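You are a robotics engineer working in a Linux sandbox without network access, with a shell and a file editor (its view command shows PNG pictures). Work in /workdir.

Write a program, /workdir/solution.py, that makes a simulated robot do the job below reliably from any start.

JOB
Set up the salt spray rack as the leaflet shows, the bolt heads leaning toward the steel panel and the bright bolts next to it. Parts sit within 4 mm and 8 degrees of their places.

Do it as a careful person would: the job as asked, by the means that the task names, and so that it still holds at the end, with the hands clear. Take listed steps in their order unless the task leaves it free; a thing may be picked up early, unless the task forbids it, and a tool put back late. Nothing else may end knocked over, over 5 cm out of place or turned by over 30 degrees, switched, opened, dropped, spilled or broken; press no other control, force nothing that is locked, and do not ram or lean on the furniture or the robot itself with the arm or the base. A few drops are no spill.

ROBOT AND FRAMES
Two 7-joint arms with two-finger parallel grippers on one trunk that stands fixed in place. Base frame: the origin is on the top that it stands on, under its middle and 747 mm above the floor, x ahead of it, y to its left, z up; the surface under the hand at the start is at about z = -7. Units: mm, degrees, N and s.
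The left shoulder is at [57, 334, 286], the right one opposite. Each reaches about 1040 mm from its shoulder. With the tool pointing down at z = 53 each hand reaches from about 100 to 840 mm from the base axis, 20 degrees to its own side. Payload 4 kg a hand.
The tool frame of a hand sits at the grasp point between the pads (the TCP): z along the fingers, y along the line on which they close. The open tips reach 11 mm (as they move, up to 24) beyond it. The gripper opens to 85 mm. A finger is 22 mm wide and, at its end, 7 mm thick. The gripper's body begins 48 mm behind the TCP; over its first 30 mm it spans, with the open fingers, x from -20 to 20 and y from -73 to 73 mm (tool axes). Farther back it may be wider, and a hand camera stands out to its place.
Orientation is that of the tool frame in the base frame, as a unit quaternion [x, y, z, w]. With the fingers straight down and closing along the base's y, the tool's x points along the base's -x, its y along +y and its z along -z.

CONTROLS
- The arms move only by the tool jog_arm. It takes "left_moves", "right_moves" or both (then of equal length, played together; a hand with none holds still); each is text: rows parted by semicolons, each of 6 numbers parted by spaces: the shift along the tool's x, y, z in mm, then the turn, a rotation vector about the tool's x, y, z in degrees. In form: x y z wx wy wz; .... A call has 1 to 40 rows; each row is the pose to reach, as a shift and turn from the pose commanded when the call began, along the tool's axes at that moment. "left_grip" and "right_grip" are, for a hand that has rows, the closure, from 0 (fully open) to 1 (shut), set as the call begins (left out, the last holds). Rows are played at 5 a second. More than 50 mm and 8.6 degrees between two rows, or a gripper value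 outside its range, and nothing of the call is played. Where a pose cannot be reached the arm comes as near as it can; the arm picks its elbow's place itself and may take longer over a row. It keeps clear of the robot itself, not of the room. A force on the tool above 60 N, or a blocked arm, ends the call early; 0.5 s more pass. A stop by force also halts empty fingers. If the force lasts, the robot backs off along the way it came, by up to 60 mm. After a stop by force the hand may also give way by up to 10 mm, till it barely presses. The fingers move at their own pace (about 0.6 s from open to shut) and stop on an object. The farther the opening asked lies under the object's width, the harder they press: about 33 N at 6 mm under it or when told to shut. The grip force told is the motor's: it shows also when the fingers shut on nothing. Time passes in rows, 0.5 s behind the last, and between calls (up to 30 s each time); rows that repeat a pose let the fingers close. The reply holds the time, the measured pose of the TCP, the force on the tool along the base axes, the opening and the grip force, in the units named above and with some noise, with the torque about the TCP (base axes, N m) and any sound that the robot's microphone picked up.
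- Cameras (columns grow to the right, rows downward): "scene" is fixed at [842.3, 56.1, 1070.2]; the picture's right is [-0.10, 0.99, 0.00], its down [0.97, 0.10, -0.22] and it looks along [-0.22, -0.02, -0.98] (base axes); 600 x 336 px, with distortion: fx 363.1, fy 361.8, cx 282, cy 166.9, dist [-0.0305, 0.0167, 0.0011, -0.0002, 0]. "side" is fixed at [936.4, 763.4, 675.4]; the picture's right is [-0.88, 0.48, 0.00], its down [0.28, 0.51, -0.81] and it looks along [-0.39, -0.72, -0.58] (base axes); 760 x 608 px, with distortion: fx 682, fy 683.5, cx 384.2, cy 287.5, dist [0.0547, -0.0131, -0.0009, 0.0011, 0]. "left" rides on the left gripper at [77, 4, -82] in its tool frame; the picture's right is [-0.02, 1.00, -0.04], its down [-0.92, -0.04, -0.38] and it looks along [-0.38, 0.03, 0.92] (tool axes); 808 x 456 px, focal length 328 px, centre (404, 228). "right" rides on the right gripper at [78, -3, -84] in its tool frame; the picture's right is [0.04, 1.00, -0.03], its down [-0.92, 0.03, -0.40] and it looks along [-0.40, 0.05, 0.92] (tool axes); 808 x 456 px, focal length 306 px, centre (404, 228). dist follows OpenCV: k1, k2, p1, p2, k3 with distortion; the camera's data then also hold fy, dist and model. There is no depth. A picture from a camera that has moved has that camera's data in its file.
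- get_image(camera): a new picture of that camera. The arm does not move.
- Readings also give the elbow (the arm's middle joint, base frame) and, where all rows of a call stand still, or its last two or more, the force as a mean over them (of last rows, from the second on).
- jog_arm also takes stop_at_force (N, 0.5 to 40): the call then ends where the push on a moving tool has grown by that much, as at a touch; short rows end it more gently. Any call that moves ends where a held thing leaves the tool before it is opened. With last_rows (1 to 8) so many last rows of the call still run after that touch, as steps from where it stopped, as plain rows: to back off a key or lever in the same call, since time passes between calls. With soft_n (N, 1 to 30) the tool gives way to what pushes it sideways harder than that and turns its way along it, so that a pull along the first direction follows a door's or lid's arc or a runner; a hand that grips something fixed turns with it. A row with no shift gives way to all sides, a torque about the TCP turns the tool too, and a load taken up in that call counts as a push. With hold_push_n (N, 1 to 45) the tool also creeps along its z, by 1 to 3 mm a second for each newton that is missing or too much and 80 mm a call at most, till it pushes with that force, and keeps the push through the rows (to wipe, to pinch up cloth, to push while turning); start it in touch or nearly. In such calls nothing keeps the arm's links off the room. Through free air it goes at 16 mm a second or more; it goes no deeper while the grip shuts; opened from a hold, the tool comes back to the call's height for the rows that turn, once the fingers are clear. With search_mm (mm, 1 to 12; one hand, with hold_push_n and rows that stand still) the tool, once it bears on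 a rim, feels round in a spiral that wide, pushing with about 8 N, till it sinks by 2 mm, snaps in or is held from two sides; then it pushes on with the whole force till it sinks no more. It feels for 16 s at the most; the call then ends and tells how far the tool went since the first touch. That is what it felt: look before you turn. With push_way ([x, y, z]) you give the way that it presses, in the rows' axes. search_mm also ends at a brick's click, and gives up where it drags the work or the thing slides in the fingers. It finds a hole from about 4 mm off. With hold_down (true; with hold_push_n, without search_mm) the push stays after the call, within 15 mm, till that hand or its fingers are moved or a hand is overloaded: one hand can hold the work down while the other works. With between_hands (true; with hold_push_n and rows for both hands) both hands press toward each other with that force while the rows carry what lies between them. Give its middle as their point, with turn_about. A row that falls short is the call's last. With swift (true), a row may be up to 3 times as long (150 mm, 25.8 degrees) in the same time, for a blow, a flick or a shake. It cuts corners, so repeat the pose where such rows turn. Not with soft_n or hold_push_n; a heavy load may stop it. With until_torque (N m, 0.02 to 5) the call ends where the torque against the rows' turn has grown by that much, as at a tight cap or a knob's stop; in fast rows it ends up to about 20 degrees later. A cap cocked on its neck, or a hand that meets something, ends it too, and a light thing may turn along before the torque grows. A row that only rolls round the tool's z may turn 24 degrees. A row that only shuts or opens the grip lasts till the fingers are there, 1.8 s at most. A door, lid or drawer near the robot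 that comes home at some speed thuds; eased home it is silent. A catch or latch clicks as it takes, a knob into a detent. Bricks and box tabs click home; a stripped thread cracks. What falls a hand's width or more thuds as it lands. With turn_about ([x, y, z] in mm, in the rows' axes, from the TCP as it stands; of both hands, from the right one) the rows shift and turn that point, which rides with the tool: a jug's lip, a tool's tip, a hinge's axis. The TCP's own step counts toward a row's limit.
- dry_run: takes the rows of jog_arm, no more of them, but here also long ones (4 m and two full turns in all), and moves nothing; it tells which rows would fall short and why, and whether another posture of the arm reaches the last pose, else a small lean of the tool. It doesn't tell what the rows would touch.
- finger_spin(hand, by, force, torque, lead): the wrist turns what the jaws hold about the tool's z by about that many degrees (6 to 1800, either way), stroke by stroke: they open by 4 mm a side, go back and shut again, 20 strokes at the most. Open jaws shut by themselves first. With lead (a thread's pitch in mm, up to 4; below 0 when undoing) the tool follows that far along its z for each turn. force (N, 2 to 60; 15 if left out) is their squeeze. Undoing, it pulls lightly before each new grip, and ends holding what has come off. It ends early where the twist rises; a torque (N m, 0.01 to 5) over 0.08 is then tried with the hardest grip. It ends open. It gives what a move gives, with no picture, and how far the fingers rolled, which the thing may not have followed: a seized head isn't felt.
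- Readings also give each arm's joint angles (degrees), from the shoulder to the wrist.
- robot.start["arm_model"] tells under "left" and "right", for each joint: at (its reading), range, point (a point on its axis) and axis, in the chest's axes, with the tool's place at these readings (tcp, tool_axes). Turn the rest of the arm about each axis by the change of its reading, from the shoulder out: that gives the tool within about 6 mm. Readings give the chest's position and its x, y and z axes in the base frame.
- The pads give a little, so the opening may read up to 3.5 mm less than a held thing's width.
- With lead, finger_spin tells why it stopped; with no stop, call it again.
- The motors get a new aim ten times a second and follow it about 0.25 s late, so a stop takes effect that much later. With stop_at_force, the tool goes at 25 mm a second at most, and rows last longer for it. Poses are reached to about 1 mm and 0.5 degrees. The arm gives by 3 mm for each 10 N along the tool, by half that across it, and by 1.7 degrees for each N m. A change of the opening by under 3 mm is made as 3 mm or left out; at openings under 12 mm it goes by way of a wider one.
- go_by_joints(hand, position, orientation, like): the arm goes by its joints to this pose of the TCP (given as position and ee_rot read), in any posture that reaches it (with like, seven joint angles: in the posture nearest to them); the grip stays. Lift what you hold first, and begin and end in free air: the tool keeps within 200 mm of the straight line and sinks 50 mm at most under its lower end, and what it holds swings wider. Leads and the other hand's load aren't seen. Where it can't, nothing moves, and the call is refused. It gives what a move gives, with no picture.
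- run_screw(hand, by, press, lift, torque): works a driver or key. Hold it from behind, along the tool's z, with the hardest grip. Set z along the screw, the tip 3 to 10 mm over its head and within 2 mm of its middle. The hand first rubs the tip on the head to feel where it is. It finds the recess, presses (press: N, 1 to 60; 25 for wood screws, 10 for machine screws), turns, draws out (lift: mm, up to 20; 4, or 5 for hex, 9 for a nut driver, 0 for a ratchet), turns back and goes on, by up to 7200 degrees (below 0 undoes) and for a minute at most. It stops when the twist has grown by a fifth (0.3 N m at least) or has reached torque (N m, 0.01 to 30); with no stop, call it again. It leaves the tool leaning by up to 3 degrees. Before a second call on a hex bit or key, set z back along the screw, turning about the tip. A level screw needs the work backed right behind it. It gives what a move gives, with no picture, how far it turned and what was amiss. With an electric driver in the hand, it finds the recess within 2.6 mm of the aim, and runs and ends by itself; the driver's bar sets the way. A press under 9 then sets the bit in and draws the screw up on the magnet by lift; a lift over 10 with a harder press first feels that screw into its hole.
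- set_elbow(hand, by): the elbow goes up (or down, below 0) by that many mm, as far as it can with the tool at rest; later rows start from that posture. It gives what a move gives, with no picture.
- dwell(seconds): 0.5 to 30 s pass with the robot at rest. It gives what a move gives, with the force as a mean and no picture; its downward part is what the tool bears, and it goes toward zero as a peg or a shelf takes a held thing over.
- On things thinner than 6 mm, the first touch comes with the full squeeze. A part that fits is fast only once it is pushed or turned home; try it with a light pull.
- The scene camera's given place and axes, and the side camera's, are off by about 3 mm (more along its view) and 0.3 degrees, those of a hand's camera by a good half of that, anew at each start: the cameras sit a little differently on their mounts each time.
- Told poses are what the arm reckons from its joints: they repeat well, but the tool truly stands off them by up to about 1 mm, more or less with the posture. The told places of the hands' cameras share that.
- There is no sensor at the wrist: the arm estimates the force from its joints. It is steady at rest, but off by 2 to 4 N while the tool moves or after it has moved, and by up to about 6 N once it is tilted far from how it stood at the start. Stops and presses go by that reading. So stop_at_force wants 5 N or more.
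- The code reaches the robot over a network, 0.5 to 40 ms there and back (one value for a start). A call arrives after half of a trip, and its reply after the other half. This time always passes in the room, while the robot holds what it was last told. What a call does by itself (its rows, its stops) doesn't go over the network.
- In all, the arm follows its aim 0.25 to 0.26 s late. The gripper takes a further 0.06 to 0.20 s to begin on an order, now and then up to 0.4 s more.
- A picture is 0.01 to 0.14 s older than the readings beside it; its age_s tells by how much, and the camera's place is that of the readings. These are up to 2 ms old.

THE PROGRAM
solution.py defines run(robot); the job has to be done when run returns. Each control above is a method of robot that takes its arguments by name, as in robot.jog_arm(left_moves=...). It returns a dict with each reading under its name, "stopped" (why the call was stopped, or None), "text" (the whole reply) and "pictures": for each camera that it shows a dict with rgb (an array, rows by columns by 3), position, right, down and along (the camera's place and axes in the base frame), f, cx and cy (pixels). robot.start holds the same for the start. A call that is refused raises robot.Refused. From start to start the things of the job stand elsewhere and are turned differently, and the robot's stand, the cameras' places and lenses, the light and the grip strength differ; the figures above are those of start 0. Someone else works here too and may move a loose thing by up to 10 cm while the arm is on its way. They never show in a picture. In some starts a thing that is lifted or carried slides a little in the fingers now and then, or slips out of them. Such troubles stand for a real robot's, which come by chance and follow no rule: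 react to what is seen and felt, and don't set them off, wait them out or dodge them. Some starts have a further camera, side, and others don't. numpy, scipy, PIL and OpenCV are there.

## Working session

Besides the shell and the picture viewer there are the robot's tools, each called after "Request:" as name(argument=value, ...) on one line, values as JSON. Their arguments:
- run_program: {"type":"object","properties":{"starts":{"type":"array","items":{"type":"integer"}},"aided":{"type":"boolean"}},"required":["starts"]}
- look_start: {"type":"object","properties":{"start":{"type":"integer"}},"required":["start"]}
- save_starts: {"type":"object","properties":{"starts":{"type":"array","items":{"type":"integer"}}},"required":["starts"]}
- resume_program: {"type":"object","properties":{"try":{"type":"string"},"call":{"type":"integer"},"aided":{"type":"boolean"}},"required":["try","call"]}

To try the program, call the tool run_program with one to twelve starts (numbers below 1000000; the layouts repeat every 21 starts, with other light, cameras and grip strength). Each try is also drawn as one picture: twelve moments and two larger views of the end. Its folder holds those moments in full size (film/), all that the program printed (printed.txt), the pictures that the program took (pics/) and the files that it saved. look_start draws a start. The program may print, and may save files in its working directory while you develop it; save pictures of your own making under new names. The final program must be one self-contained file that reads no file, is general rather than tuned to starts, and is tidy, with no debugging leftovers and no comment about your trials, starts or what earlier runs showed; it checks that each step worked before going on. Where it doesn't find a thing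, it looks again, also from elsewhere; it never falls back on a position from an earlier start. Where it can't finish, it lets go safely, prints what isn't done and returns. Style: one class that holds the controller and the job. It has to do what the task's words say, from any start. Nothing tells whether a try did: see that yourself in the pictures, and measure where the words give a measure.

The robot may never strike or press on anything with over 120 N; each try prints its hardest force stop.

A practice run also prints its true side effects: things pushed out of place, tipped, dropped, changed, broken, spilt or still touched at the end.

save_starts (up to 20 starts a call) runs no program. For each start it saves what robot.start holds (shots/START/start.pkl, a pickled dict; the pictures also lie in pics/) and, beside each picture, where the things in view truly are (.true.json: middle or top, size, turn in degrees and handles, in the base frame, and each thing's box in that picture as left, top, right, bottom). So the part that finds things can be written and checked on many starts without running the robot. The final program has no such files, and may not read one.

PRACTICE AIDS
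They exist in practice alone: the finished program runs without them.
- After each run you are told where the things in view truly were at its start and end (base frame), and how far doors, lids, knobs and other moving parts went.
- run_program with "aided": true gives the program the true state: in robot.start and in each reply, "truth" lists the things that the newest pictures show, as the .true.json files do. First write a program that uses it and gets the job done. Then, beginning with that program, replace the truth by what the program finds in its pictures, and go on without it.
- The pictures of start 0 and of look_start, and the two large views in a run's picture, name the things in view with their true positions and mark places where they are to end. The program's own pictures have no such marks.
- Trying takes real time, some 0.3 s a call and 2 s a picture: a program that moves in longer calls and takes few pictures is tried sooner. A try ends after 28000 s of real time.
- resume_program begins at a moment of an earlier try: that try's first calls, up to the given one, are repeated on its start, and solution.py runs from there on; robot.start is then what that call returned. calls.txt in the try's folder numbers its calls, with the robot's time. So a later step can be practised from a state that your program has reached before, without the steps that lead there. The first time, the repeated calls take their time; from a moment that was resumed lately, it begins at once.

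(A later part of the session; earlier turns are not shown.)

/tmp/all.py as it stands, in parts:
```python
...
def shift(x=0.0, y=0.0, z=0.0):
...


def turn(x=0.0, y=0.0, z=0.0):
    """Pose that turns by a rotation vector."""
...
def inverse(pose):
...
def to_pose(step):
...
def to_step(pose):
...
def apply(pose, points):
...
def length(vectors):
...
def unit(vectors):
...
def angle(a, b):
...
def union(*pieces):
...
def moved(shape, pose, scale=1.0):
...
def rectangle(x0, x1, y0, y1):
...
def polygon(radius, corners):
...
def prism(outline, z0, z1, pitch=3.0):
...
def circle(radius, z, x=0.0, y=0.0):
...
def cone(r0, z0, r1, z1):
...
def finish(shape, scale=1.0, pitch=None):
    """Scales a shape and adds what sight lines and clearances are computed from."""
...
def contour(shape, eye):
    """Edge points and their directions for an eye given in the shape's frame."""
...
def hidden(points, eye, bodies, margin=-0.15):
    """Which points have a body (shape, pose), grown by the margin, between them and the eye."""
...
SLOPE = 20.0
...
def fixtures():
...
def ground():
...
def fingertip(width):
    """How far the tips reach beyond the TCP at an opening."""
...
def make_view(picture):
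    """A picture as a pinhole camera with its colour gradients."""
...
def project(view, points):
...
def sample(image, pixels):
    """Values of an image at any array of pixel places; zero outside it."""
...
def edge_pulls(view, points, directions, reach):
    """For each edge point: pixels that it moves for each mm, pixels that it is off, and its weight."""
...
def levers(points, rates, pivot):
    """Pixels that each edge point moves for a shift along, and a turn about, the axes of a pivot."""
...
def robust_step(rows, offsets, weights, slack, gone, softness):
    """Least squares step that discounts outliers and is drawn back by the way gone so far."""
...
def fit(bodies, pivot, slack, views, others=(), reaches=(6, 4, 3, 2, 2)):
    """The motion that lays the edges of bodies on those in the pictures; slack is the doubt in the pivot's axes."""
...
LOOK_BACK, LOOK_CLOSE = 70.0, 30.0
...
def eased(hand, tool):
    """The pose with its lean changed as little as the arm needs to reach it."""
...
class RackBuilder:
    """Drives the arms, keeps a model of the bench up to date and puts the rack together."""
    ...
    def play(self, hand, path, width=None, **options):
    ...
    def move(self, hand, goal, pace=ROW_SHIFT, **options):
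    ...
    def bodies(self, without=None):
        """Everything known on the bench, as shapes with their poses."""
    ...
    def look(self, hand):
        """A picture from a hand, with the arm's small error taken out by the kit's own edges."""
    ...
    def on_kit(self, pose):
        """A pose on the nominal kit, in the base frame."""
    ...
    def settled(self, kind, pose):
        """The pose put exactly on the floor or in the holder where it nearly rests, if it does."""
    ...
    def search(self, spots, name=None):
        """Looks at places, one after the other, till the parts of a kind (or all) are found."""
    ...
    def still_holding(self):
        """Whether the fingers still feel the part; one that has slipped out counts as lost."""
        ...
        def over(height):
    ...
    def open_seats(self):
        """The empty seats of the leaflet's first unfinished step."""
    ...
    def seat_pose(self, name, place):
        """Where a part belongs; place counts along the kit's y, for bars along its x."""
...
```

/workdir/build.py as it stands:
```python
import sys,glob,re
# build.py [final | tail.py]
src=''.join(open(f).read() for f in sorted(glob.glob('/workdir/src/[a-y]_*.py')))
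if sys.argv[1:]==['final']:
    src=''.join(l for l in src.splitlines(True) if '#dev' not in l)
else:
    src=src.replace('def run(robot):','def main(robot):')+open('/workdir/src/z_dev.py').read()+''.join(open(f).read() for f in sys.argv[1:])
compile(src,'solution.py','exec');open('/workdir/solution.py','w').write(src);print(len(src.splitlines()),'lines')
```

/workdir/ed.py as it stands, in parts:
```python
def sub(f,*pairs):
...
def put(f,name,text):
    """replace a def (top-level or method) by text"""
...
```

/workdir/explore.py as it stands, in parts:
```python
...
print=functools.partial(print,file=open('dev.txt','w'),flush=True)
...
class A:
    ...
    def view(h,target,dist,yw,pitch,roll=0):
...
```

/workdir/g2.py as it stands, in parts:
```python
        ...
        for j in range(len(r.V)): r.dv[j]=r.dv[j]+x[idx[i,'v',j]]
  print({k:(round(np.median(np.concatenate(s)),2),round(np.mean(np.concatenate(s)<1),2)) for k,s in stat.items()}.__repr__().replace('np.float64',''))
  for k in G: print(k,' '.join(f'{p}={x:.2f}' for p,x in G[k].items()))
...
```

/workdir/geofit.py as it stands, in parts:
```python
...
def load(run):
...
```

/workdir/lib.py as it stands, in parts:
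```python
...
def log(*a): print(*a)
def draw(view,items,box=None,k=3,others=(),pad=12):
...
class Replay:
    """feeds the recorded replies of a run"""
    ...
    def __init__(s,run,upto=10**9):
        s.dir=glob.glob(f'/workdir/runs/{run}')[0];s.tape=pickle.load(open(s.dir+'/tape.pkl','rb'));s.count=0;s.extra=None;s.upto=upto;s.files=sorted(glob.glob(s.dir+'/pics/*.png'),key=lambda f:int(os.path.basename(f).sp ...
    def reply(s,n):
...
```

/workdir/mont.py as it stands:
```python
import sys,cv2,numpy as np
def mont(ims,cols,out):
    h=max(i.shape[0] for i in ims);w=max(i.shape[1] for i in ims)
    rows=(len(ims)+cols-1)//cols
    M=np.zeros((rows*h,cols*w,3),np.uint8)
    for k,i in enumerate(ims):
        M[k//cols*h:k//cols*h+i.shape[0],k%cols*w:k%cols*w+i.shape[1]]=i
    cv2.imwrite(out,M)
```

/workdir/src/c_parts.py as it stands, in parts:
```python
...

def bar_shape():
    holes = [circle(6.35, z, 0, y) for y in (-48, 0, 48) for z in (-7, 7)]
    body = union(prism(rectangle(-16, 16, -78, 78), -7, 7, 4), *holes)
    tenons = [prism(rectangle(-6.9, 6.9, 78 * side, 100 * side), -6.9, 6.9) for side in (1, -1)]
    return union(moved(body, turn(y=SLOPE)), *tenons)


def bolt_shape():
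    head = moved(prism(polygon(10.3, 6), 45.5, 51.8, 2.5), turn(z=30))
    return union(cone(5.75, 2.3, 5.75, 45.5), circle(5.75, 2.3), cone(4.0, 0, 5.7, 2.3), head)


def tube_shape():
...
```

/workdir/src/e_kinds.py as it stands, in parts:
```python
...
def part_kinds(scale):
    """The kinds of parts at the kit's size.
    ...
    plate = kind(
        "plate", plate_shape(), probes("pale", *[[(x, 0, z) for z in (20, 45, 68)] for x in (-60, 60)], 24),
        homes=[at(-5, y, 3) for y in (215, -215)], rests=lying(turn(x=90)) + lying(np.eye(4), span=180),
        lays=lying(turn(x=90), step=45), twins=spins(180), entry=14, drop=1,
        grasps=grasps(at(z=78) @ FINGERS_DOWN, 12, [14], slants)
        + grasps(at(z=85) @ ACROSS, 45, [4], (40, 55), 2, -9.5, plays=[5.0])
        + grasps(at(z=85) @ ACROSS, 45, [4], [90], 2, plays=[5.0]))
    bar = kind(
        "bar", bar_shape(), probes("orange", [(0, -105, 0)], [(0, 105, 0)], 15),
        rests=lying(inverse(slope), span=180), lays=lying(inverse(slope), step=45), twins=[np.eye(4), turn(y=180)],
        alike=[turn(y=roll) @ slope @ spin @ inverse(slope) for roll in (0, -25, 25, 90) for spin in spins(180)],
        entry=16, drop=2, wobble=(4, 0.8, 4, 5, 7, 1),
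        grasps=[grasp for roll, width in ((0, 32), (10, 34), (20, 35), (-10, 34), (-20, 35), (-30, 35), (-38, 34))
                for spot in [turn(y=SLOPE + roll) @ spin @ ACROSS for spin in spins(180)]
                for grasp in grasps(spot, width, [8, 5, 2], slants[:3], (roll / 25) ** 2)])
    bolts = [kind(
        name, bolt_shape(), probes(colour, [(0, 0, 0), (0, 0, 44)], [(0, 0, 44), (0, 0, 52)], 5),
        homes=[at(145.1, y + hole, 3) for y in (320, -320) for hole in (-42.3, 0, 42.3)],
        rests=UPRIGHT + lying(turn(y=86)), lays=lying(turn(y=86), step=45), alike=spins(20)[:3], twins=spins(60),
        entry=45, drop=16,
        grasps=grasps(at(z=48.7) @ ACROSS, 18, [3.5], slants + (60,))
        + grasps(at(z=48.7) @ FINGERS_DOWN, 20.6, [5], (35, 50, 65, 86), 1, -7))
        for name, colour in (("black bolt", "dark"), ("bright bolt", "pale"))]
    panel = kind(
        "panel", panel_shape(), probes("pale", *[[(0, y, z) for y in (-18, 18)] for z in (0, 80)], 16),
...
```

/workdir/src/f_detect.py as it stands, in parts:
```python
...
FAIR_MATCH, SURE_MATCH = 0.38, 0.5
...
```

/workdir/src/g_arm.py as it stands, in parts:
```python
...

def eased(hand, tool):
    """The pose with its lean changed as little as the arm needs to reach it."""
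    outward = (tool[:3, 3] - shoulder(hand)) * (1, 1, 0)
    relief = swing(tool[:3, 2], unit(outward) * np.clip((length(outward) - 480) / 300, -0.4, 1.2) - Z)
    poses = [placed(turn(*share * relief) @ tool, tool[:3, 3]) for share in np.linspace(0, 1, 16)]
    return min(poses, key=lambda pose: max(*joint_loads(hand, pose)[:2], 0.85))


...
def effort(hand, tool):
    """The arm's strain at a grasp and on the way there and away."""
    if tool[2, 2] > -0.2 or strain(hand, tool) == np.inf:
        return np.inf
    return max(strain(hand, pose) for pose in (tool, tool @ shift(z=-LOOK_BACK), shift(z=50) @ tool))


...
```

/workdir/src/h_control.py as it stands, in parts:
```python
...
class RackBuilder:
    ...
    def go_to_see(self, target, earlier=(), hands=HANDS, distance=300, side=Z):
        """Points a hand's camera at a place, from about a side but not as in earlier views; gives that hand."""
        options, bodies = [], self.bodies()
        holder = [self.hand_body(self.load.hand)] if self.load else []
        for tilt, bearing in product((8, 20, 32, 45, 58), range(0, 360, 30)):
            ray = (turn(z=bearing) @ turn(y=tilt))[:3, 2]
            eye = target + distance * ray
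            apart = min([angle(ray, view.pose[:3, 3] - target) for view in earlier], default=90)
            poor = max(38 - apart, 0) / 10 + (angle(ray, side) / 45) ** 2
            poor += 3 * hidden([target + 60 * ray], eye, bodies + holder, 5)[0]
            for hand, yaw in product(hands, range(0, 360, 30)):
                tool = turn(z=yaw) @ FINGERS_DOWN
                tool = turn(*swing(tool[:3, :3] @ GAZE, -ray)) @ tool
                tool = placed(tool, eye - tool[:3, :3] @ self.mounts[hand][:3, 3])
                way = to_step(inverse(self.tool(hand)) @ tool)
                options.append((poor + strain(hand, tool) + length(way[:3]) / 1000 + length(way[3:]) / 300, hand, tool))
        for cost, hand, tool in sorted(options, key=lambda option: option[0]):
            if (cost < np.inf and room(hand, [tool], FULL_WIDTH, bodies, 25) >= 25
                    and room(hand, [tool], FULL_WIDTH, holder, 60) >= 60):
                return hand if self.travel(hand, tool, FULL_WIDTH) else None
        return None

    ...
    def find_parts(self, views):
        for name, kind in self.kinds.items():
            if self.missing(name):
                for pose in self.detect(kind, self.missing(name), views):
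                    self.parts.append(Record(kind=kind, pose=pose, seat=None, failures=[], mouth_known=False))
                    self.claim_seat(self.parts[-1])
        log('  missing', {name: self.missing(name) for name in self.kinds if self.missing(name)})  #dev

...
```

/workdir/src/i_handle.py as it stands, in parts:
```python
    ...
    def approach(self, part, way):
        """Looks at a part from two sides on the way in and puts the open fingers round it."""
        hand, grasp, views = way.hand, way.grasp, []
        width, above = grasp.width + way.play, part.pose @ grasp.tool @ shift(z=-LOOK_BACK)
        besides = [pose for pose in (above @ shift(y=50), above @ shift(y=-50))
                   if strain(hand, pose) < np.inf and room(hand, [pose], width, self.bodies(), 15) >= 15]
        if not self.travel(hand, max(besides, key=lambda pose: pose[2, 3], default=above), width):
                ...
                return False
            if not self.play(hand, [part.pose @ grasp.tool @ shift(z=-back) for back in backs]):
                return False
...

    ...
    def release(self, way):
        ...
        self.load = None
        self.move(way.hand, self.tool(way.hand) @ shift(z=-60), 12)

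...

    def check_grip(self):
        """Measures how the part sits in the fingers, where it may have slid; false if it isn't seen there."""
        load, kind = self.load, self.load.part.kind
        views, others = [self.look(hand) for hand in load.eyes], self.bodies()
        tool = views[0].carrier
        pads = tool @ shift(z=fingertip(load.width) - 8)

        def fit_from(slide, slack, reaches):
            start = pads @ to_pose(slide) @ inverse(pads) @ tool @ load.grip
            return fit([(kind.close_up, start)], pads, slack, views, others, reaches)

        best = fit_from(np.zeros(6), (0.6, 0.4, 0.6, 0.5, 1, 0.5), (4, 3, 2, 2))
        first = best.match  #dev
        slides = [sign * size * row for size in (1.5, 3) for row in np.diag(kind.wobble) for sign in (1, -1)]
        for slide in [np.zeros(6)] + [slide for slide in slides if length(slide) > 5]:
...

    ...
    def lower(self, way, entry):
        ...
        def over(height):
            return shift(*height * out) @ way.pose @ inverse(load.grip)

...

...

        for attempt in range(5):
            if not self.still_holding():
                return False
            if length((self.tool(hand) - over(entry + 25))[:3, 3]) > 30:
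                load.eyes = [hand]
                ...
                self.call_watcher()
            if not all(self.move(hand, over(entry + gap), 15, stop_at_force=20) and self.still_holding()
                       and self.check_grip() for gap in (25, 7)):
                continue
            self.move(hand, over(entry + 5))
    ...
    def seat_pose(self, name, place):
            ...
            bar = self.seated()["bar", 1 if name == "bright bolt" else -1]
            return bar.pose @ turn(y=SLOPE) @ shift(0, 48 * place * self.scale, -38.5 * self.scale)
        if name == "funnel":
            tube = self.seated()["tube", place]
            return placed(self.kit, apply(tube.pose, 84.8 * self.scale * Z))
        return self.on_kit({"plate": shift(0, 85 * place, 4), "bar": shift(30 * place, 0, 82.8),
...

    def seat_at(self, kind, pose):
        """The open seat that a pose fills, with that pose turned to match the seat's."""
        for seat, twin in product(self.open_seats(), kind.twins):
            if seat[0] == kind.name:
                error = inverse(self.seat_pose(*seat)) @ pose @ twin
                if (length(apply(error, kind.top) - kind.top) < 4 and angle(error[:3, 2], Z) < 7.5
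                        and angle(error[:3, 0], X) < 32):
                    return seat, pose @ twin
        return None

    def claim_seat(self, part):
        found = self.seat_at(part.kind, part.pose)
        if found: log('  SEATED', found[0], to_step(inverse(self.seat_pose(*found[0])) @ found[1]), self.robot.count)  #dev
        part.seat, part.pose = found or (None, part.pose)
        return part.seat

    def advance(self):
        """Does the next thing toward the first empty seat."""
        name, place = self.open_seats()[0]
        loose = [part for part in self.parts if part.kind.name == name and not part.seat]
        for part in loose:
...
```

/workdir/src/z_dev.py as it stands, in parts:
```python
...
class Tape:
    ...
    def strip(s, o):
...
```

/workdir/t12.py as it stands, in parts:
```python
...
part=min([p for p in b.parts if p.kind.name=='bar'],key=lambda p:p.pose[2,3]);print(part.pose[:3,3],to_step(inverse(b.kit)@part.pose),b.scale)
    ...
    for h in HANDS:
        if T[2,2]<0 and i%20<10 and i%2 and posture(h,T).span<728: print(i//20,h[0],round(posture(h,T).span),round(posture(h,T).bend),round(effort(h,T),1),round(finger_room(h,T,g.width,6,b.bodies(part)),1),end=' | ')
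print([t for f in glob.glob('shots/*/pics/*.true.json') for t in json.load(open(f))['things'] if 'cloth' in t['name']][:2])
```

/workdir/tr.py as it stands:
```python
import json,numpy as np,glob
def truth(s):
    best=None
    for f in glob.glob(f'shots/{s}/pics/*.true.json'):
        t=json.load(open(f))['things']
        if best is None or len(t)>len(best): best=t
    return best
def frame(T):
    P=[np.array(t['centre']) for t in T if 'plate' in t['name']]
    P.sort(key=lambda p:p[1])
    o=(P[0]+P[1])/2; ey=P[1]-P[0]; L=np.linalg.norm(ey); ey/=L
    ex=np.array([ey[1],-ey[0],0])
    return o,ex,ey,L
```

View /workdir/runs/009_start22/film.png

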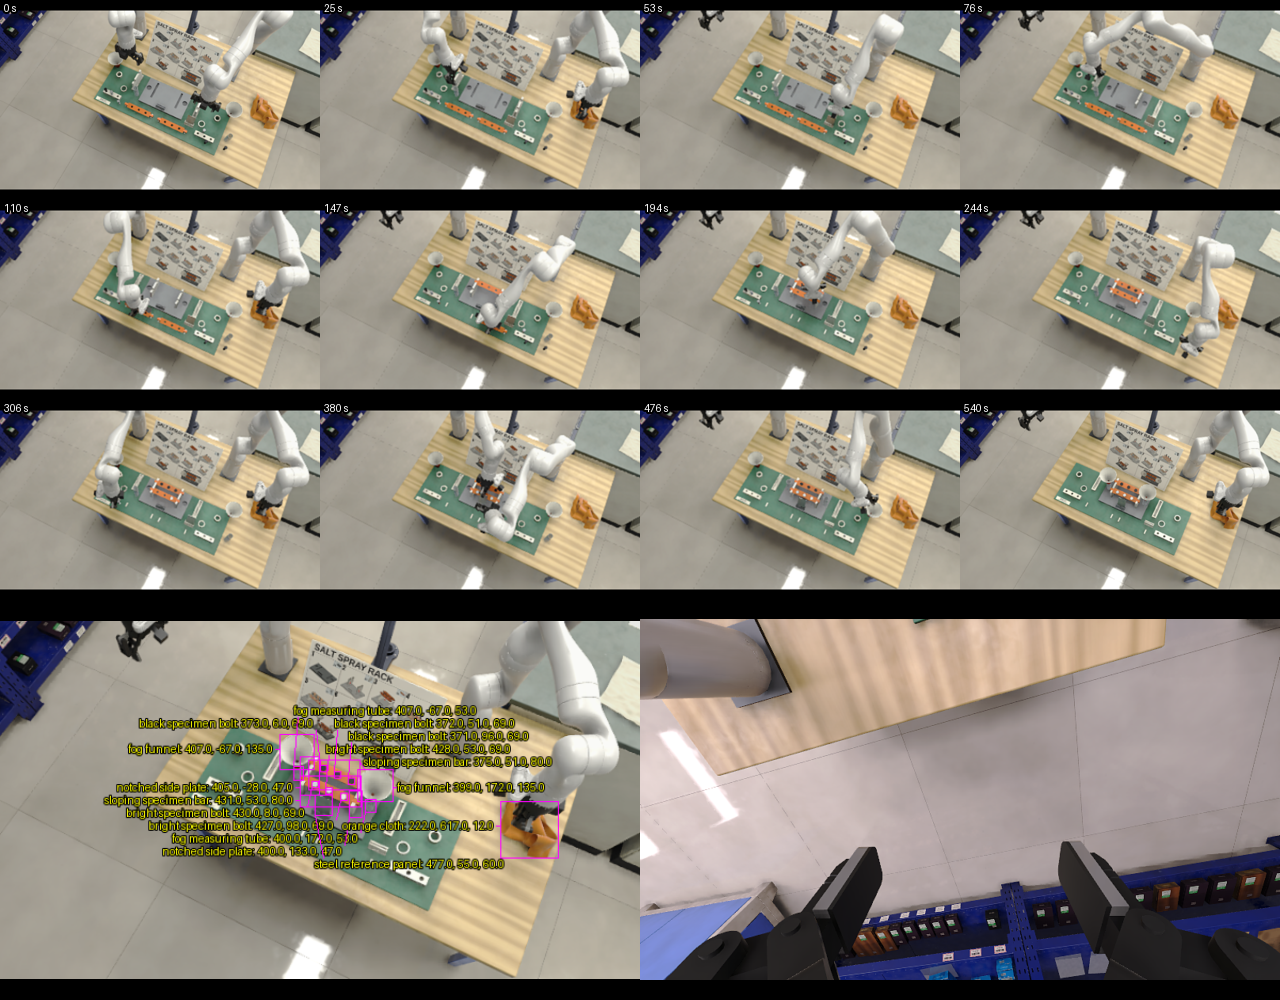

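```bash
cd /workdir && grep -v "^      \|cand" runs/009_start22/dev.txt | cut -c1-110 | sed 's/np.float64//g; s/  */ /g' | sed -n '44,112p'; cat > t9.py <<'E'
from lib import *
P=None;R=[]
for run,st in (('003_start1',1),('004_start1',1),('005_start1',1),('006_start1',1),('004_start8',8),('005_start8',8),('008_start8',8),('009_start22',22)):
    T=sum([json.load(open(f))['things'] for f in glob.glob(f'shots/{st}/pics/*.true.json')+glob.glob(f'shots/{st%21+21}/pics/*.true.json')+glob.glob(f'shots/{st%21}/pics/*.true.json')],[]);t=[t for t in T if 'leaflet' in t['name']]
    if t: t=t[0];P=shift(t['centre'][0],t['centre'][1],t['foot_top_z'][0])@turn(z=(t['yaw']%180)-90)
    elif st%21==1: P=[p[1] for p in pickle.load(open('runs/009_start22/views.pkl','rb'))[-1]['parts'] if p[0]=='leaflet'][0]
    else: continue
    for f in glob.glob(f'runs/{run}/pics/*t.json'):
        p=json.load(open(f));p=p.get('camera',p) if isinstance(p.get('camera'),dict) else p
        if not R: print(p)
        c=apply(P,[96.5-151.5*.14,105,262*.14]);d=c-p['position'];z=d@p['along']
        R.append((length(d)/max(-unit(d)@P[:3,:3]@[.866,0,.5],.01)+1000*(z<0 or abs(d@p['right'])>z or abs(d@p['down'])>.5*z),f,P,p))
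R.sort(key=lambda r:r[0]);ims=[]
for d,f,P,p in R[:2]:
    print(d,f);p['rgb']=cv2.imread(f[:-4]+'png');v=make_view(p)
    u,w=np.meshgrid(np.linspace(40,170,780),np.linspace(.29,0,520));ims.append(cv2.remap(p['rgb'],project(v,apply(P,np.stack([96.5-151.5*w,u,262*w],-1))).astype(np.float32),None,cv2.INTER_CUBIC))
mont(ims,2,'v/a.png')
E
python3 t9.py
```

```text
 grip [-0.02 0.06 0.02 0.06 -0.14 -0.04] 0.771 0.771 [226]
 placed 0.673 0.497
 follow bar [ 0.24 -0.98 2.37 -0.91 -2.88 -0. ] 0.813 [209] [252] 1 
 SEATED ('bar', 1) [ 0.22 -0.99 2.37 -1. -2.85 -0. ] 102
== black bolt 1 102 ('left', 'costs', array([0. , 0. , 0.76]), 'short', 2, 'lean', [1, 18])
 follow black bolt [-0.24 0.36 -0.01 -0. -0.01 1.47] 0.692 [54] [73] 1 settled
 follow black bolt [ 0.33 0.04 0.02 -0.04 0.02 -1.19] 0.687 [50 53] [73 72] 1 settled
 gripped 16.977 16.8
 grip [ 0.35 -0. 0.51 -0.04 -0.08 0. ] 0.707 0.707 [53]
 grip [0.06 0.04 0.13 0.01 0.08 0.01] 0.707 0.707 [53]
 down 2.834 entry 42.442 short 1.981
 grip [-0.03 -0.1 0.05 0.04 -0.41 0. ] 0.517 0.517 [24]
 placed 2.625 0.69
 follow black bolt [ 0.81 -0.01 -0.31 0.89 -0.57 -2.24] 0.8 [40] [45] 1 
 SEATED ('black bolt', 1) [ 1.12 0.62 -0.03 1.54 -0.58 -1.86] 121
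== black bolt 0 121 ('right', 'costs', array([0. , 0. , 0.76]), 'short', 2, 'lean', [1, 18])
 follow black bolt [ 0.29 -0.3 -0.02 0. -0. -0.13] 0.509 [27] [48] 1 settled
 follow black bolt [ 0.11 -0.1 -0.03 -0. -0. 0.7 ] 0.585 [28 34] [48 53] 1 settled
 gripped 16.977 17.2
 grip [-1. 0.05 2.37 -0.35 -0.36 0. ] 0.627 0.702 [52]
 grip [-0.06 -0.02 0.01 -0.04 0.21 -0. ] 0.61 0.61 [54]
 down 1.698 entry 42.442 short 1.981
 grip [-0.16 -0.26 -0.03 0.16 -0.72 0.01] 0.414 0.414 [24]
 placed 1.576 0.628
 follow black bolt [ 1.56 0.06 -0.38 0.59 -1. 0.55] 0.808 [42] [47] 1 
 SEATED ('black bolt', 0) [ 2.03 0.18 0.13 0.36 -1.02 0.7 ] 143
== black bolt -1 143 ('left', 'costs', array([0. , 0. , 0.76]), 'short', 2, 'lean', [1, 18])
 follow black bolt [-0.01 0.03 -0.03 -0.01 0.01 0.47] 0.744 [58] [73] 1 settled
 follow black bolt [ 0.08 0.09 -0.01 -0.02 0.03 -0.3 ] 0.775 [56 61] [73 73] 1 settled
 gripped 16.977 16.8
 grip [-0.25 -0.19 0.1 0.23 -0.8 0.01] 0.672 0.672 [53]
 grip [ 0.02 0.04 0.16 0.05 -0.06 -0. ] 0.621 0.621 [53]
 down 2.199 entry 42.442 short 1.981
 grip [-0.15 0.03 0.08 0.06 0.13 -0. ] 0.645 0.645 [26]
 placed 1.966 0.818
 follow black bolt [ 0.85 -0.32 -0.34 1.16 -0.55 -1.56] 0.8 [40] [45] 1 
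 SEATED ('black bolt', -1) [ 1.16 0.33 -0.05 1.57 -0.57 -1.12] 164
== bright bolt 1 164 ('left', 'costs', array([0. , 0. , 0.76]), 'short', 2, 'lean', [1, 17])
 follow bright bolt [ 0.16 0.58 -0.01 -0.01 -0.02 -0.01] 0.397 [31] [73] 1 settled
 follow bright bolt [-0.34 -0.62 -0.05 -0.02 0.01 -0.37] 0.453 [31 37] [73 72] 1 settled
 gripped 16.977 17.2
 grip [-0.22 -0.39 -0.03 -0.21 0.37 -0.05] 0.621 0.672 [53]
 grip [ 0.09 0.24 0.08 0.17 -0.05 0.03] 0.724 0.724 [53]
 down 1.833 entry 42.442 short 1.981
 grip [ 0.38 0.04 -0.15 -0.09 -1.94 0.06] 0.581 0.667 [25]
 placed 1.787 1.013
 follow bright bolt [ 1.76 -0.22 -0.89 0.34 0.04 0.99] 0.5 [21] [37] 1 
 SEATED ('bright bolt', 1) [ 1.94 -0.24 -0.34 0.03 0.01 1.04] 183
== bright bolt 0 183 ('right', 'costs', array([0. , 0. , 0.76]), 'short', 2, 'lean', [3, 17])
 follow bright bolt [-0.01 -0.34 -0.03 0.02 0. 1.02] 0.568 [42] [69] 1 settled
 follow bright bolt [ 0.31 0.1 -0. -0.01 0.01 0.04] 0.558 [44 38] [69 73] 1 settled
 gripped 16.977 17.2
 grip [ 6.91 0.44 -6.49 -0.65 -5.37 0.22] 0.414 0.536 [51]
 grip [-4.75 -0.27 4.91 -0.29 4.31 -0.22] 0.571 0.632 [52]
 down 2.232 entry 42.442 short 1.981
 grip [-0.25 -0.14 -0.19 0.03 0.04 0.02] 0.6 0.6 [25]
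 placed 2.262 0.693
 follow bright bolt [ 1.17 0.26 -0.85 0.53 -0.08 -1.68] 0.553 [21] [33] 1 
 SEATED ('bright bolt', 0) [ 1.41 0.66 -0.46 1. -0.06 -1.45] 205
== bright bolt -1 205 ('right', 'costs', array([0. , 0. , 0.76]), 'short', 2, 'lean', [5, 17])
 follow bright bolt [ 0.6 0.05 0. -0.01 -0. 0.82] 0.611 [33] [49] 1 settled
 follow bright bolt [-0.08 0.01 -0.01 -0.01 -0.02 -0.97] 0.569 [34 24] [48 49] 1 settled
 gripped 16.977 16.8
 grip [-0.83 0.37 1.29 -0.64 16.26 -0.09] 0.424 0.5 [55]
 grip [ -1.18 -0.27 1.9 -0.29 -14.35 0.15] 0.246 0.678 [54]
 down 1.881 entry 42.442 short 1.981
 grip [ 3.12 -0.08 -3.15 0.06 -1.66 -0.01] 0.333 0.548 [26]
 placed 4.993 1.614
 follow bright bolt [ 2.24 1.21 -1.07 -0.09 0.5 0.74] 0.523 [23] [39] 1 
{'position': [385.9, 110.7, 233.8], 'right': [0.0037, 0.9997, -0.0227], 'down': [0.9803, 0.0008, 0.1975], 'along': [0.1974, -0.023, -0.98], 'f': 280.5, 'cx': 404.0, 'cy': 228.0, 'age_s': 0.037}
232.62296091077206 runs/009_start22/pics/092_right.json
249.40210588322498 runs/009_start22/pics/090_right.json
```

View /workdir/v/a.png

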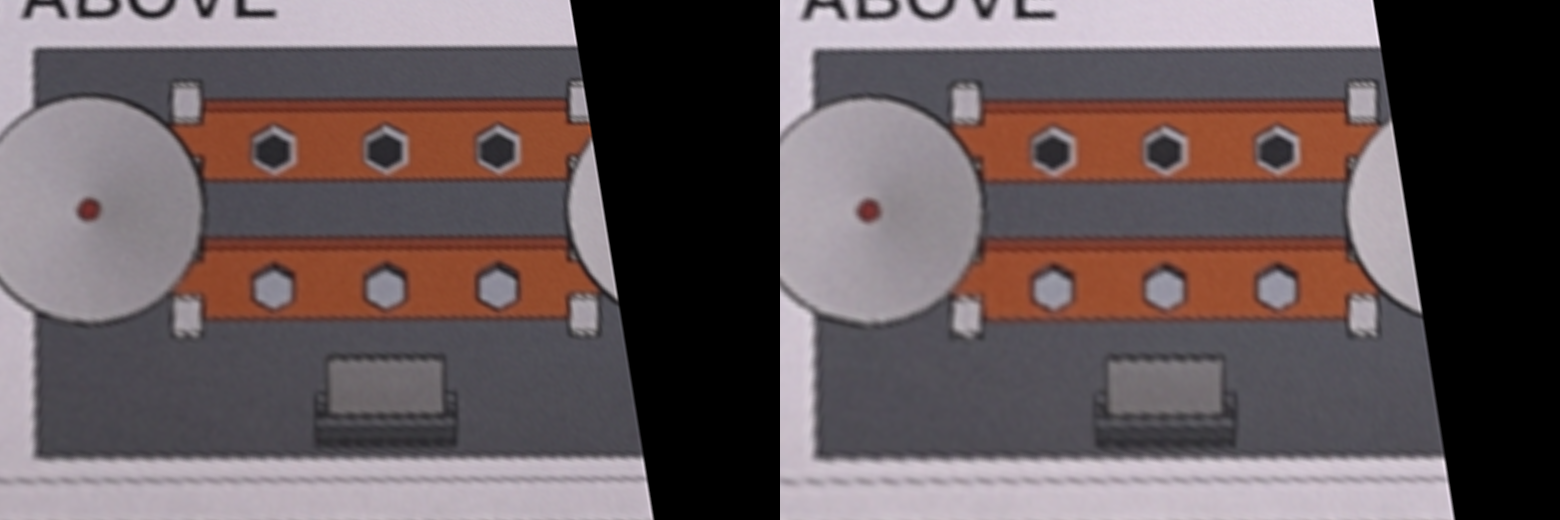

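```bash
cd /workdir && cat >> lib.py <<'E'
def runviews(run):
    """the hand views of a run with the model at that time"""
    r=Replay(run);out=[];K=None
    for d in pickle.load(open(r.dir+'/views.pkl','rb')):
        p=r.reply(d['number'])['pictures'][d['camera']];v=make_view(p);v.raw=p['rgb'];vars(v).update(d);v.clear=cv2.imdecode(d['clear'],0)
        if K is None or K[0]!=v.scale: K=v.scale,part_kinds(v.scale),finish(ground(),v.scale),finish(fixtures(),v.scale)
        v.kinds=K[1];v.anchors=[(K[2],v.kit),(K[3],v.kit)];v.bodies=v.anchors+[(K[1][n].shape,p) for n,p,s in v.parts];out.append(v)
    return out
E
cat > t13.py <<'E'
from lib import *
V=runviews(sys.argv[1]);ims=[]
for v in V:
    if v.load and sys.argv[2] in v.load[0]:
        ims.append(draw(v,[(v.kinds[v.load[0]].close_up,v.load[1])],None,330,v.bodies,25))
mont(ims[:18],9,'v/a.png')
E
python3 t13.py 009_start22 bolt
```

```text
(no output)
```

View /workdir/v/a.png

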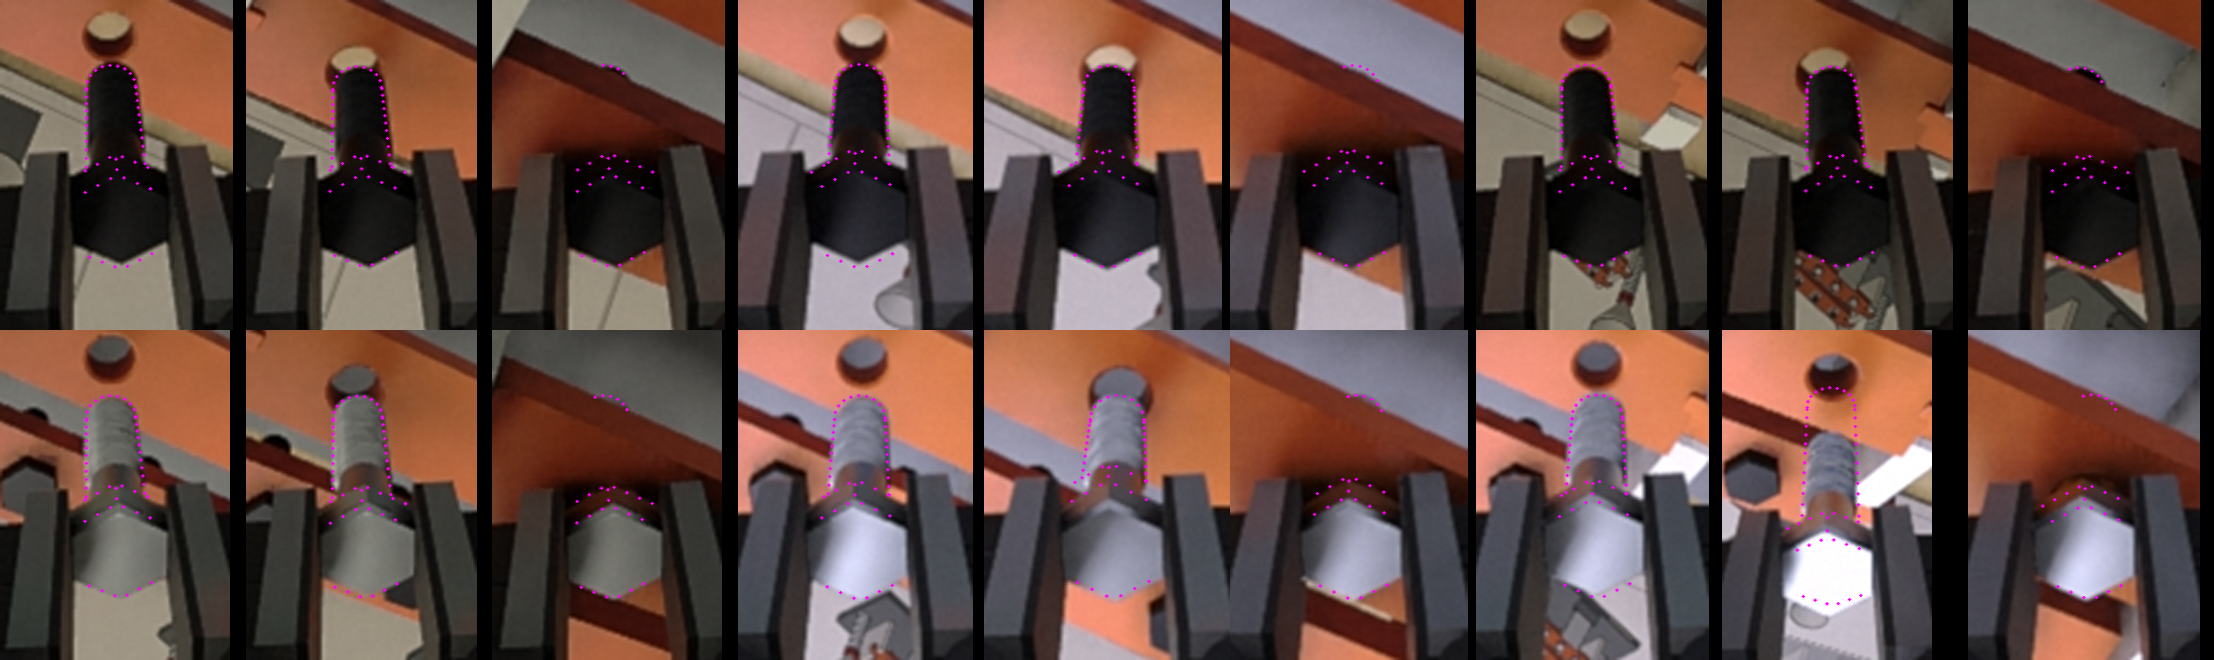

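```bash
cd /workdir && cat > t14.py <<'E'
from lib import *
V=runviews('009_start22');s=V[0].scale
def shapefit(make,p0,cases,slack):
    p=np.array(p0,float)
    for reach in (3,3,2,2,2):
        sh=finish(make(*p),s);sh2=[finish(make(*(p+1e-3*e)),s) for e in np.eye(len(p))];A=[];B=[];W=[]
        for i,(pose,views,O) in enumerate(cases):
            f=fit([(sh,pose)],pose,slack,views,O,(4,3,2));pose=f.pose
            for v in views:
                eye=apply(inverse(pose),v.pose[:3,3]);P,D=contour(sh,eye);Pw=apply(pose,P)
                k=(sample(v.clear,project(v,Pw))>0)&~hidden(Pw,v.pose[:3,3],[(sh,pose)]+O)
                r,o,w=edge_pulls(v,Pw[k],D[k]@pose[:3,:3].T,reach);row=np.zeros((k.sum(),len(p)+6*len(cases)))
                for j,q in enumerate(sh2): row[:,j]=(((contour(q,eye)[0]-P)[k]@pose[:3,:3].T)*r).sum(1)*1e3
                row[:,len(p)+6*i:len(p)+6*i+6]=levers(Pw[k],r,pose);A.append(row);B.append(o);W.append(w)
        A,B,W=np.vstack(A),np.concatenate(B),np.concatenate(W)
        p+=robust_step(A,B,W,[1]*len(p)+list(slack)*len(cases),np.zeros(A.shape[1]),reach/2)[:len(p)];print(p,np.mean((W>0)&(abs(B)<1)).round(3),np.mean(W>0).round(3))
def bolt(R,z0,z1,r,zf): return union(cone(r,zf,r,45.5),circle(r,zf),cone(3,0.5,r-.1,max(zf,1)),moved(prism(polygon(R,6),z0,z1,2.5),turn(z=30)))
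def bar(w,h,l,t,L,r,sp,sl):
    return union(moved(union(prism(rectangle(-w,w,-l,l),-h,h,4),*[circle(r,z,0,y) for y in(-sp,0,sp) for z in(-h,h)]),turn(y=sl)),*[prism(rectangle(-t,t,l*k,L*k),-t,t) for k in(1,-1)])
b=RackBuilder(Replay('009_start22'));W=V[10];b.kit,b.scale=W.kit,W.scale;s=W.scale
for name,make,p0,slack in (('black bolt',bolt,(10.3,45.5,51.8,5.75,2.3),(2,2,.01,.01,.01,5)),('bright bolt',bolt,(10.3,45.5,51.8,5.75,2.3),(2,2,.01,.01,.01,5)),('bar',bar,(16,7,78,6.9,100,6.35,48,20),(2,2,.01,.01,.01,2))):
    C=[]
    for i,(n,p,_) in enumerate(W.parts if name!='bar' else V[-1].parts):
        if n==name:
            k=W.kinds[n];vs=[v for v in V[10:] if any(m==n and length((q-p)[:3,3])<6 for m,q,_ in v.parts) and length(v.pose[:3,3]-p[:3,3])<260]
            if n=='bar': p=b.on_kit(shift(30*_[1],0,82.8))
            C.append((b.settled(k,p) if n!='bar' else p,vs[:12],[x for j,x in enumerate(W.bodies) if j!=i+2] if n!='bar' else W.anchors))
    print(name,[len(c[1]) for c in C]);shapefit(make,p0,C,slack)
E
python3 t14.py
```

```text
black bolt [3, 4, 3]
[ 9.94 45.27 52.5   5.79  2.91] 0.719 0.898
[ 9.87 45.25 52.75  5.8   3.19] 0.8 0.889
[ 9.85 45.23 52.84  5.78  3.29] 0.805 0.872
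[ 9.84 45.24 52.87  5.78  3.33] 0.805 0.872
[ 9.84 45.23 52.87  5.78  3.35] 0.802 0.875
bright bolt [7, 7, 6]
[ 9.9  45.   52.29  5.71  2.33] 0.581 0.844
[ 9.85 44.84 52.35  5.72  2.32] 0.619 0.825
[ 9.76 44.64 52.4   5.72  2.3 ] 0.615 0.801
[ 9.71 44.54 52.44  5.75  2.32] 0.612 0.801
[ 9.68 44.47 52.45  5.75  2.32] 0.607 0.804
bar [12, 12]
[16.11  6.63 78.06  6.86 99.74  6.52 47.89 20.26] 0.656 0.876
[16.12  6.61 78.1   6.86 99.71  6.54 47.89 20.23] 0.694 0.879
[16.12  6.62 78.06  6.83 99.72  6.53 47.89 20.25] 0.694 0.862
[16.11  6.64 78.02  6.82 99.72  6.53 47.89 20.28] 0.697 0.863
[16.11  6.64 78.02  6.81 99.73  6.53 47.89 20.27] 0.698 0.862
```

```bash
cd /workdir && python3 - <<'E'
import sys; sys.path.insert(0,'/workdir')
from ed import *
put('c_parts','bolt_shape','''
def bolt_shape():
    head = moved(prism(polygon(9.85, 6), 45, 52.6, 2.5), turn(z=30))
    return union(cone(5.75, 2.6, 5.75, 45), circle(5.75, 2.6), cone(3.5, 0, 5.65, 2.6), head)
''')
put('c_parts','bar_shape','''
def bar_shape():
    holes = [circle(6.5, z, 0, y) for y in (-48, 0, 48) for z in (-6.65, 6.65)]
    body = union(prism(rectangle(-16.1, 16.1, -78, 78), -6.65, 6.65, 4), *holes)
    tenons = [prism(rectangle(-6.85, 6.85, 78 * side, 99.8 * side), -6.85, 6.85) for side in (1, -1)]
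    return union(moved(body, turn(y=SLOPE)), *tenons)
''')
open('src/f_detect.py','a').write('''

def apart(kind, a, b):
    """How far, at most, a point of a part lies from itself in another pose."""
    return length(apply(a, kind.shape.corners) - apply(b, kind.shape.corners)).max()


def fit_held(kind, pose, pads, views, others):
    """Fits a part that is pinched between the pads; the farther it has slid, the better it has to match."""
    def fit_from(slide, slack, reaches):
        found = fit([(kind.close_up, pads @ to_pose(slide) @ inverse(pads) @ pose)], pads, slack, views, others, reaches)
        found.merit = found.match - 0.04 * np.sqrt(apart(kind, pose, found.pose))
        return found

    best = fit_from(np.zeros(6), (0.6, 0.4, 0.6, 0.5, 1, 0.5), (4, 3, 2, 2))
    slides = [(x, 0, z, 0, pitch, 0) for x in (0, -6, 6) for z in (0, -7, 7) for pitch in (0, -11, 11)]
    slides += [sign * size * row for size in (1.5, 3) for row in np.diag(kind.wobble)[3:] for sign in (1, -1)]
    for slide in sorted(slides, key=length):
        found = fit_from(slide, kind.wobble, (14, 10, 7, 5, 3, 2, 2))
        if found.merit > best.merit and found.hits.sum() > best.hits.sum():
            best = found
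        if best.match > (0.58 if kind.name == "funnel" else 0.7):
            break
    return best
''')
put('i_handle','check_grip','''
    def check_grip(self):
        """Measures how the part sits in the fingers and gives how far it has slid, or infinity if it isn't seen."""
        load, kind = self.load, self.load.part.kind
        views = [self.look(hand) for hand in load.eyes]
        tool = views[0].carrier
        pose, pads = tool @ load.grip, tool @ shift(z=fingertip(load.width) - 8)
        found = fit_held(kind, pose, pads, views, self.bodies())
        log('   grip', to_step(inverse(pads) @ found.pose @ inverse(pose) @ pads), found.match, found.counts, 'SLID' * bool(apart(kind, pose, found.pose) > 3))  #dev
        if found.match < FAIR_MATCH:
            return np.inf
        load.grip = inverse(tool) @ found.pose
        return apart(kind, pose, found.pose)
''')
sub('h_control','''            apart = min([angle(ray, view.pose[:3, 3] - target) for view in earlier], default=90)
            poor = max(38 - apart, 0)''','''            novelty = min([angle(ray, view.pose[:3, 3] - target) for view in earlier], default=90)
            poor = max(38 - novelty, 0)''')
E
cat > t15.py <<'E'
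from lib import *
rng=np.random.default_rng(0)
for run in sys.argv[1:]:
  V=runviews(run);last=None;n=0
  for v in V:
    if not v.load: n=0;continue
    n+=1
    if n>2 or v.load[0]=='panel': continue
    k=v.kinds[v.load[0]];pads=v.carrier@shift(z=15);t=time.time();f=fit_held(k,v.load[1],pads,[v],v.bodies);t=time.time()-t;o=[]
    for i in range(5):
        d=rng.uniform(-1,1,6)*(5,0,9,0,12,0);g=fit_held(k,pads@to_pose(d)@inverse(pads)@f.pose,pads,[v],v.bodies);o.append(f'{length((inverse(f.pose)@g.pose)[:2,3]):.1f}')
    print(k.name,f'{apart(k,v.load[1],f.pose):.1f} m{f.match:.2f} {t:.1f}s |',*o,end='\n' if n==2 else '   ')
E
python3 t15.py 009_start22
```

```text
plate 0.8 m0.73 0.0s | 0.2 0.2 0.1 0.2 0.1   plate 0.7 m0.77 0.0s | 0.0 2.7 0.1 0.1 0.1
plate 0.7 m0.83 0.0s | 0.1 0.0 0.0 0.0 0.0   plate 0.8 m0.85 0.0s | 0.0 0.1 0.0 0.1 0.1
bar 1.6 m0.81 0.0s | 0.0 0.0 0.0 0.0 0.0   bar 0.7 m0.81 0.0s | 0.1 0.1 0.0 0.1 0.0
bar 1.0 m0.84 0.0s | 0.0 0.0 0.0 0.0 0.0   bar 0.3 m0.84 0.0s | 0.0 0.0 0.0 0.0 0.0
black bolt 2.7 m0.75 0.0s | 0.6 0.4 0.1 0.4 0.8   black bolt 0.8 m0.75 0.0s | 0.5 1.5 0.9 0.6 0.4
black bolt 3.8 m0.73 0.0s | 0.3 0.5 0.2 0.3 0.1   black bolt 1.5 m0.70 0.0s | 0.1 0.0 0.1 0.5 0.4
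black bolt 3.5 m0.75 0.1s | 0.0 0.9 0.8 0.2 0.0   black bolt 3.4 m0.66 0.3s | 1.4 0.6 0.9 1.3 1.1
bright bolt 0.7 m0.65 0.3s | 0.3 0.4 0.1 0.3 0.1   bright bolt 1.0 m0.71 0.0s | 9.8 10.2 0.4 2.9 0.8
bright bolt 2.1 m0.57 0.3s | 0.4 0.4 0.3 0.8 1.0   bright bolt 0.4 m0.60 0.3s | 0.7 0.7 0.9 1.0 1.3
bright bolt 1.7 m0.48 0.3s | 3.9 0.4 0.7 7.2 0.2   bright bolt 13.1 m0.72 0.0s | 0.2 0.2 0.4 0.6 0.4
tube 0.5 m0.87 0.0s | 0.0 0.1 0.0 0.0 0.1   tube 0.3 m0.85 0.0s | 0.0 0.0 1.9 1.4 0.0
tube 0.7 m0.95 0.0s | 3.6 0.2 0.1 0.2 0.1   tube 0.7 m0.92 0.0s | 0.0 0.7 3.9 0.0 1.3
funnel 6.4 m0.62 0.1s | 0.1 0.1 0.0 0.1 0.0   funnel 0.7 m0.61 0.0s | 0.0 0.0 0.1 0.0 0.0
funnel 3.3 m0.62 0.0s | 0.0 0.0 0.0 0.0 0.0   funnel 0.3 m0.64 0.0s | 0.0 0.0 0.1 0.0 0.0
```

```bash
cd /workdir && python3 - <<'E'
import sys; sys.path.insert(0,'/workdir')
from ed import *
sub('i_handle','''        for attempt in range(5):
            if not self.still_holding():
                return False
''','''        def line_up():
            for gap in (25, 7, 7, 7):
                if not (self.move(hand, over(entry + gap), 15, stop_at_force=20) and self.still_holding()):
                    return False
                if self.check_grip() < 3 and gap < 25:
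                    return True
            return False

        for attempt in range(5):
            if not self.still_holding():
                return False
''','''            if not all(self.move(hand, over(entry + gap), 15, stop_at_force=20) and self.still_holding()
                       and self.check_grip() for gap in (25, 7)):
''','''            if not line_up():
''','''shift(0, 48 * place * self.scale, -38.5 * self.scale)''','''shift(0, 48 * place * self.scale, -38 * self.scale) @ turn(z=90)''','84.8 * self.scale','84.2 * self.scale')
put('i_handle','seat_at','''
    def seat_at(self, kind, pose):
        """The open seat that a part at a pose fills, if any."""
        for seat, twin in product(self.open_seats(), kind.twins):
            if seat[0] == kind.name:
                error = inverse(self.seat_pose(*seat)) @ pose @ twin
                if (length(apply(error, kind.top) - kind.top) < 4 and angle(error[:3, 2], Z) < 7.5
                        and angle(error[:3, 0], X) < 32):
                    return seat
        return None
''')
put('i_handle','claim_seat','''
    def claim_seat(self, part):
        """Notes that a part is seated, if it is; the seat then leaves it only a little play."""
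        seat = self.seat_at(part.kind, part.pose)
        if seat:
            exact = self.seat_pose(*seat)
            log('  SEATED', seat, apply(inverse(exact) @ part.pose, part.kind.top) - part.kind.top, round(angle(exact[:3, 2], part.pose[:3, 2]), 1), self.robot.count)  #dev
            part.seat, part.pose = seat, exact @ shift(*0.7 * np.clip((inverse(exact) @ part.pose)[:2, 3], -1, 1))
        return seat
''')
E
sed -i 's/ and i%20<10 and i%2 / and i%30<15 and i%3==2 /; s/i\/\/20/i\/\/30/' t12.py; python3 t12.py | cut -c1-900
```

```text
[654.96  -8.27   8.99] [222.1  -90.63   3.29   0.11  -3.87   0.05] 0.9509802580682037
0 r 706 82 0.8 -2.7 | 0 l 692 76 0.4 -2.7 | 3 r 657 64 0.0 -1.4 | 3 r 682 70 0.2 0.2 | 3 l 722 87 inf 3.0 | 3 r 715 84 inf 3.0 | 3 l 680 68 0.2 0.2 | 3 l 646 58 0.0 -1.4 | 4 r 609 48 0.0 -3.3 | 4 l 724 88 inf -2.7 | 4 r 630 50 0.0 -2.7 | 4 l 673 64 0.1 -0.4 | 4 r 664 61 0.0 -0.4 | 4 l 630 48 0.0 -2.7 | 4 r 706 80 0.9 -2.7 | 4 l 599 42 0.0 -3.8 | 5 r 560 33 0.1 -3.6 | 5 l 682 69 0.2 -3.2 | 5 r 578 31 0.2 -3.2 | 5 l 626 46 0.0 -3.8 | 5 r 613 43 0.1 -3.8 | 5 l 581 30 0.2 -3.6 | 5 r 660 62 0.3 -3.6 | 5 l 552 28 0.3 -3.6 | 5 r 714 86 inf -3.6 | 6 l 717 86 inf -5.2 | 6 r 523 25 0.5 -5.2 | 6 l 650 59 0.0 -3.6 | 6 r 538 16 inf -3.6 | 6 l 590 35 0.1 -3.5 | 6 r 574 30 0.6 -3.5 | 6 l 544 16 inf -3.8 | 6 r 625 51 0.7 -3.8 | 6 l 517 19 1.5 -5.2 | 6 r 686 75 1.0 -5.2 | [{'name': 'orange cloth', 'centre': [324.0, 649.0, 11.0], 'corners': [[228.0, 572.0, 14.0], [389.0, 592.0, 8.0], [397.0, 736.0, -6.0],
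```

```bash
cd /workdir && python3 - <<'E'
import sys; sys.path.insert(0,'/workdir')
from ed import *
sub('e_kinds','[8, 5, 2], slants[:3]','[8, 5, 2], (0, 10, 25)')
sub('g_arm','for pose in (tool, tool @ shift(z=-LOOK_BACK), shift(z=50) @ tool))','for pose in (tool, tool @ shift(z=-LOOK_CLOSE), shift(z=35) @ tool))')
sub('i_handle','''grasp.width + way.play, part.pose @ grasp.tool @ shift(z=-LOOK_BACK)''','''grasp.width + way.play, eased(hand, part.pose @ grasp.tool @ shift(z=-LOOK_BACK))''',
'[part.pose @ grasp.tool @ shift(z=-back) for back in backs]','[eased(hand, part.pose @ grasp.tool @ shift(z=-back), 1) for back in backs]',
'self.move(way.hand, self.tool(way.hand) @ shift(z=-60), 12)','self.play(way.hand, [eased(way.hand, self.tool(way.hand) @ shift(z=-back), 1) for back in (8, 18, 30, 45, 60, 60)])',
'return shift(*height * out) @ way.pose @ inverse(load.grip)','return eased(hand, shift(*height * out) @ way.pose @ inverse(load.grip), 1.05)')
sub('g_arm','def eased(hand, tool):','def eased(hand, tool, limit=0.85):','[:2], 0.85))','[:2], limit))')
E
cat > s.py <<'E'
import sys,glob,re
for d in sorted(sum([glob.glob(f'runs/{a}*') for a in sys.argv[1:]],[])):
    print('#####',d,open(d+'/printed.txt').read().strip()[-300:]);head=None;n=0
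    for l in open(d+'/dev.txt'):
        l=re.sub(r' +',' ',l.replace('np.float64','').replace('array','')).strip()
        if l.startswith('=='): head=l
        n+='SEATED' in l
        if re.search(r'LOST|STOP|SHORT|SEARCHED|REFUSED|Error|SLID|unwind|mouth|missing {.+}|None$',l):
            if head and head!=l: print(re.sub(r"[(),']",'',head));head=None
            print('  ',re.sub(r'F \[.*?\] ','',l)[:230])
        if l.startswith('calls'): print('  seated',n,l)
E
python3 t6.py 10 | cut -c1-400; python3 build.py
```

```text
10 pl:l0.1/0/0 pl:l0.0/0/0 ba:l0.3/9/10 ba:l2.0/12/14 bl:l0.7/1/20 bl:r0.7/3/20 bl:r0.7/1/20 br:l0.7/1/20 br:r0.9/5/20 br:l0.7/1/20 pa:l1.1/23/25 tu:r0.0/0/0 tu*STOP:r5.4/12/0 tu:r2.0/45/45 fu:l0.0/32/32 fu:l0.0/32/32 60
10 pl:l0.1/0/0 pl:l0.0/0/0 ba:l0.3/9/10 ba:l2.0/12/14 bl:l0.7/1/20 bl:r0.7/3/20 bl:r0.7/1/20 br:l0.7/1/20 br:r0.9/5/20 br:l0.7/1/20 pa:l1.1/23/25 tu:r0.0/0/0 tu*STOP:r5.4/12/0 tu:r2.0/45/45 fu:l0.0/32/32 fu:l0.0/32/32 57
1621 lines
```

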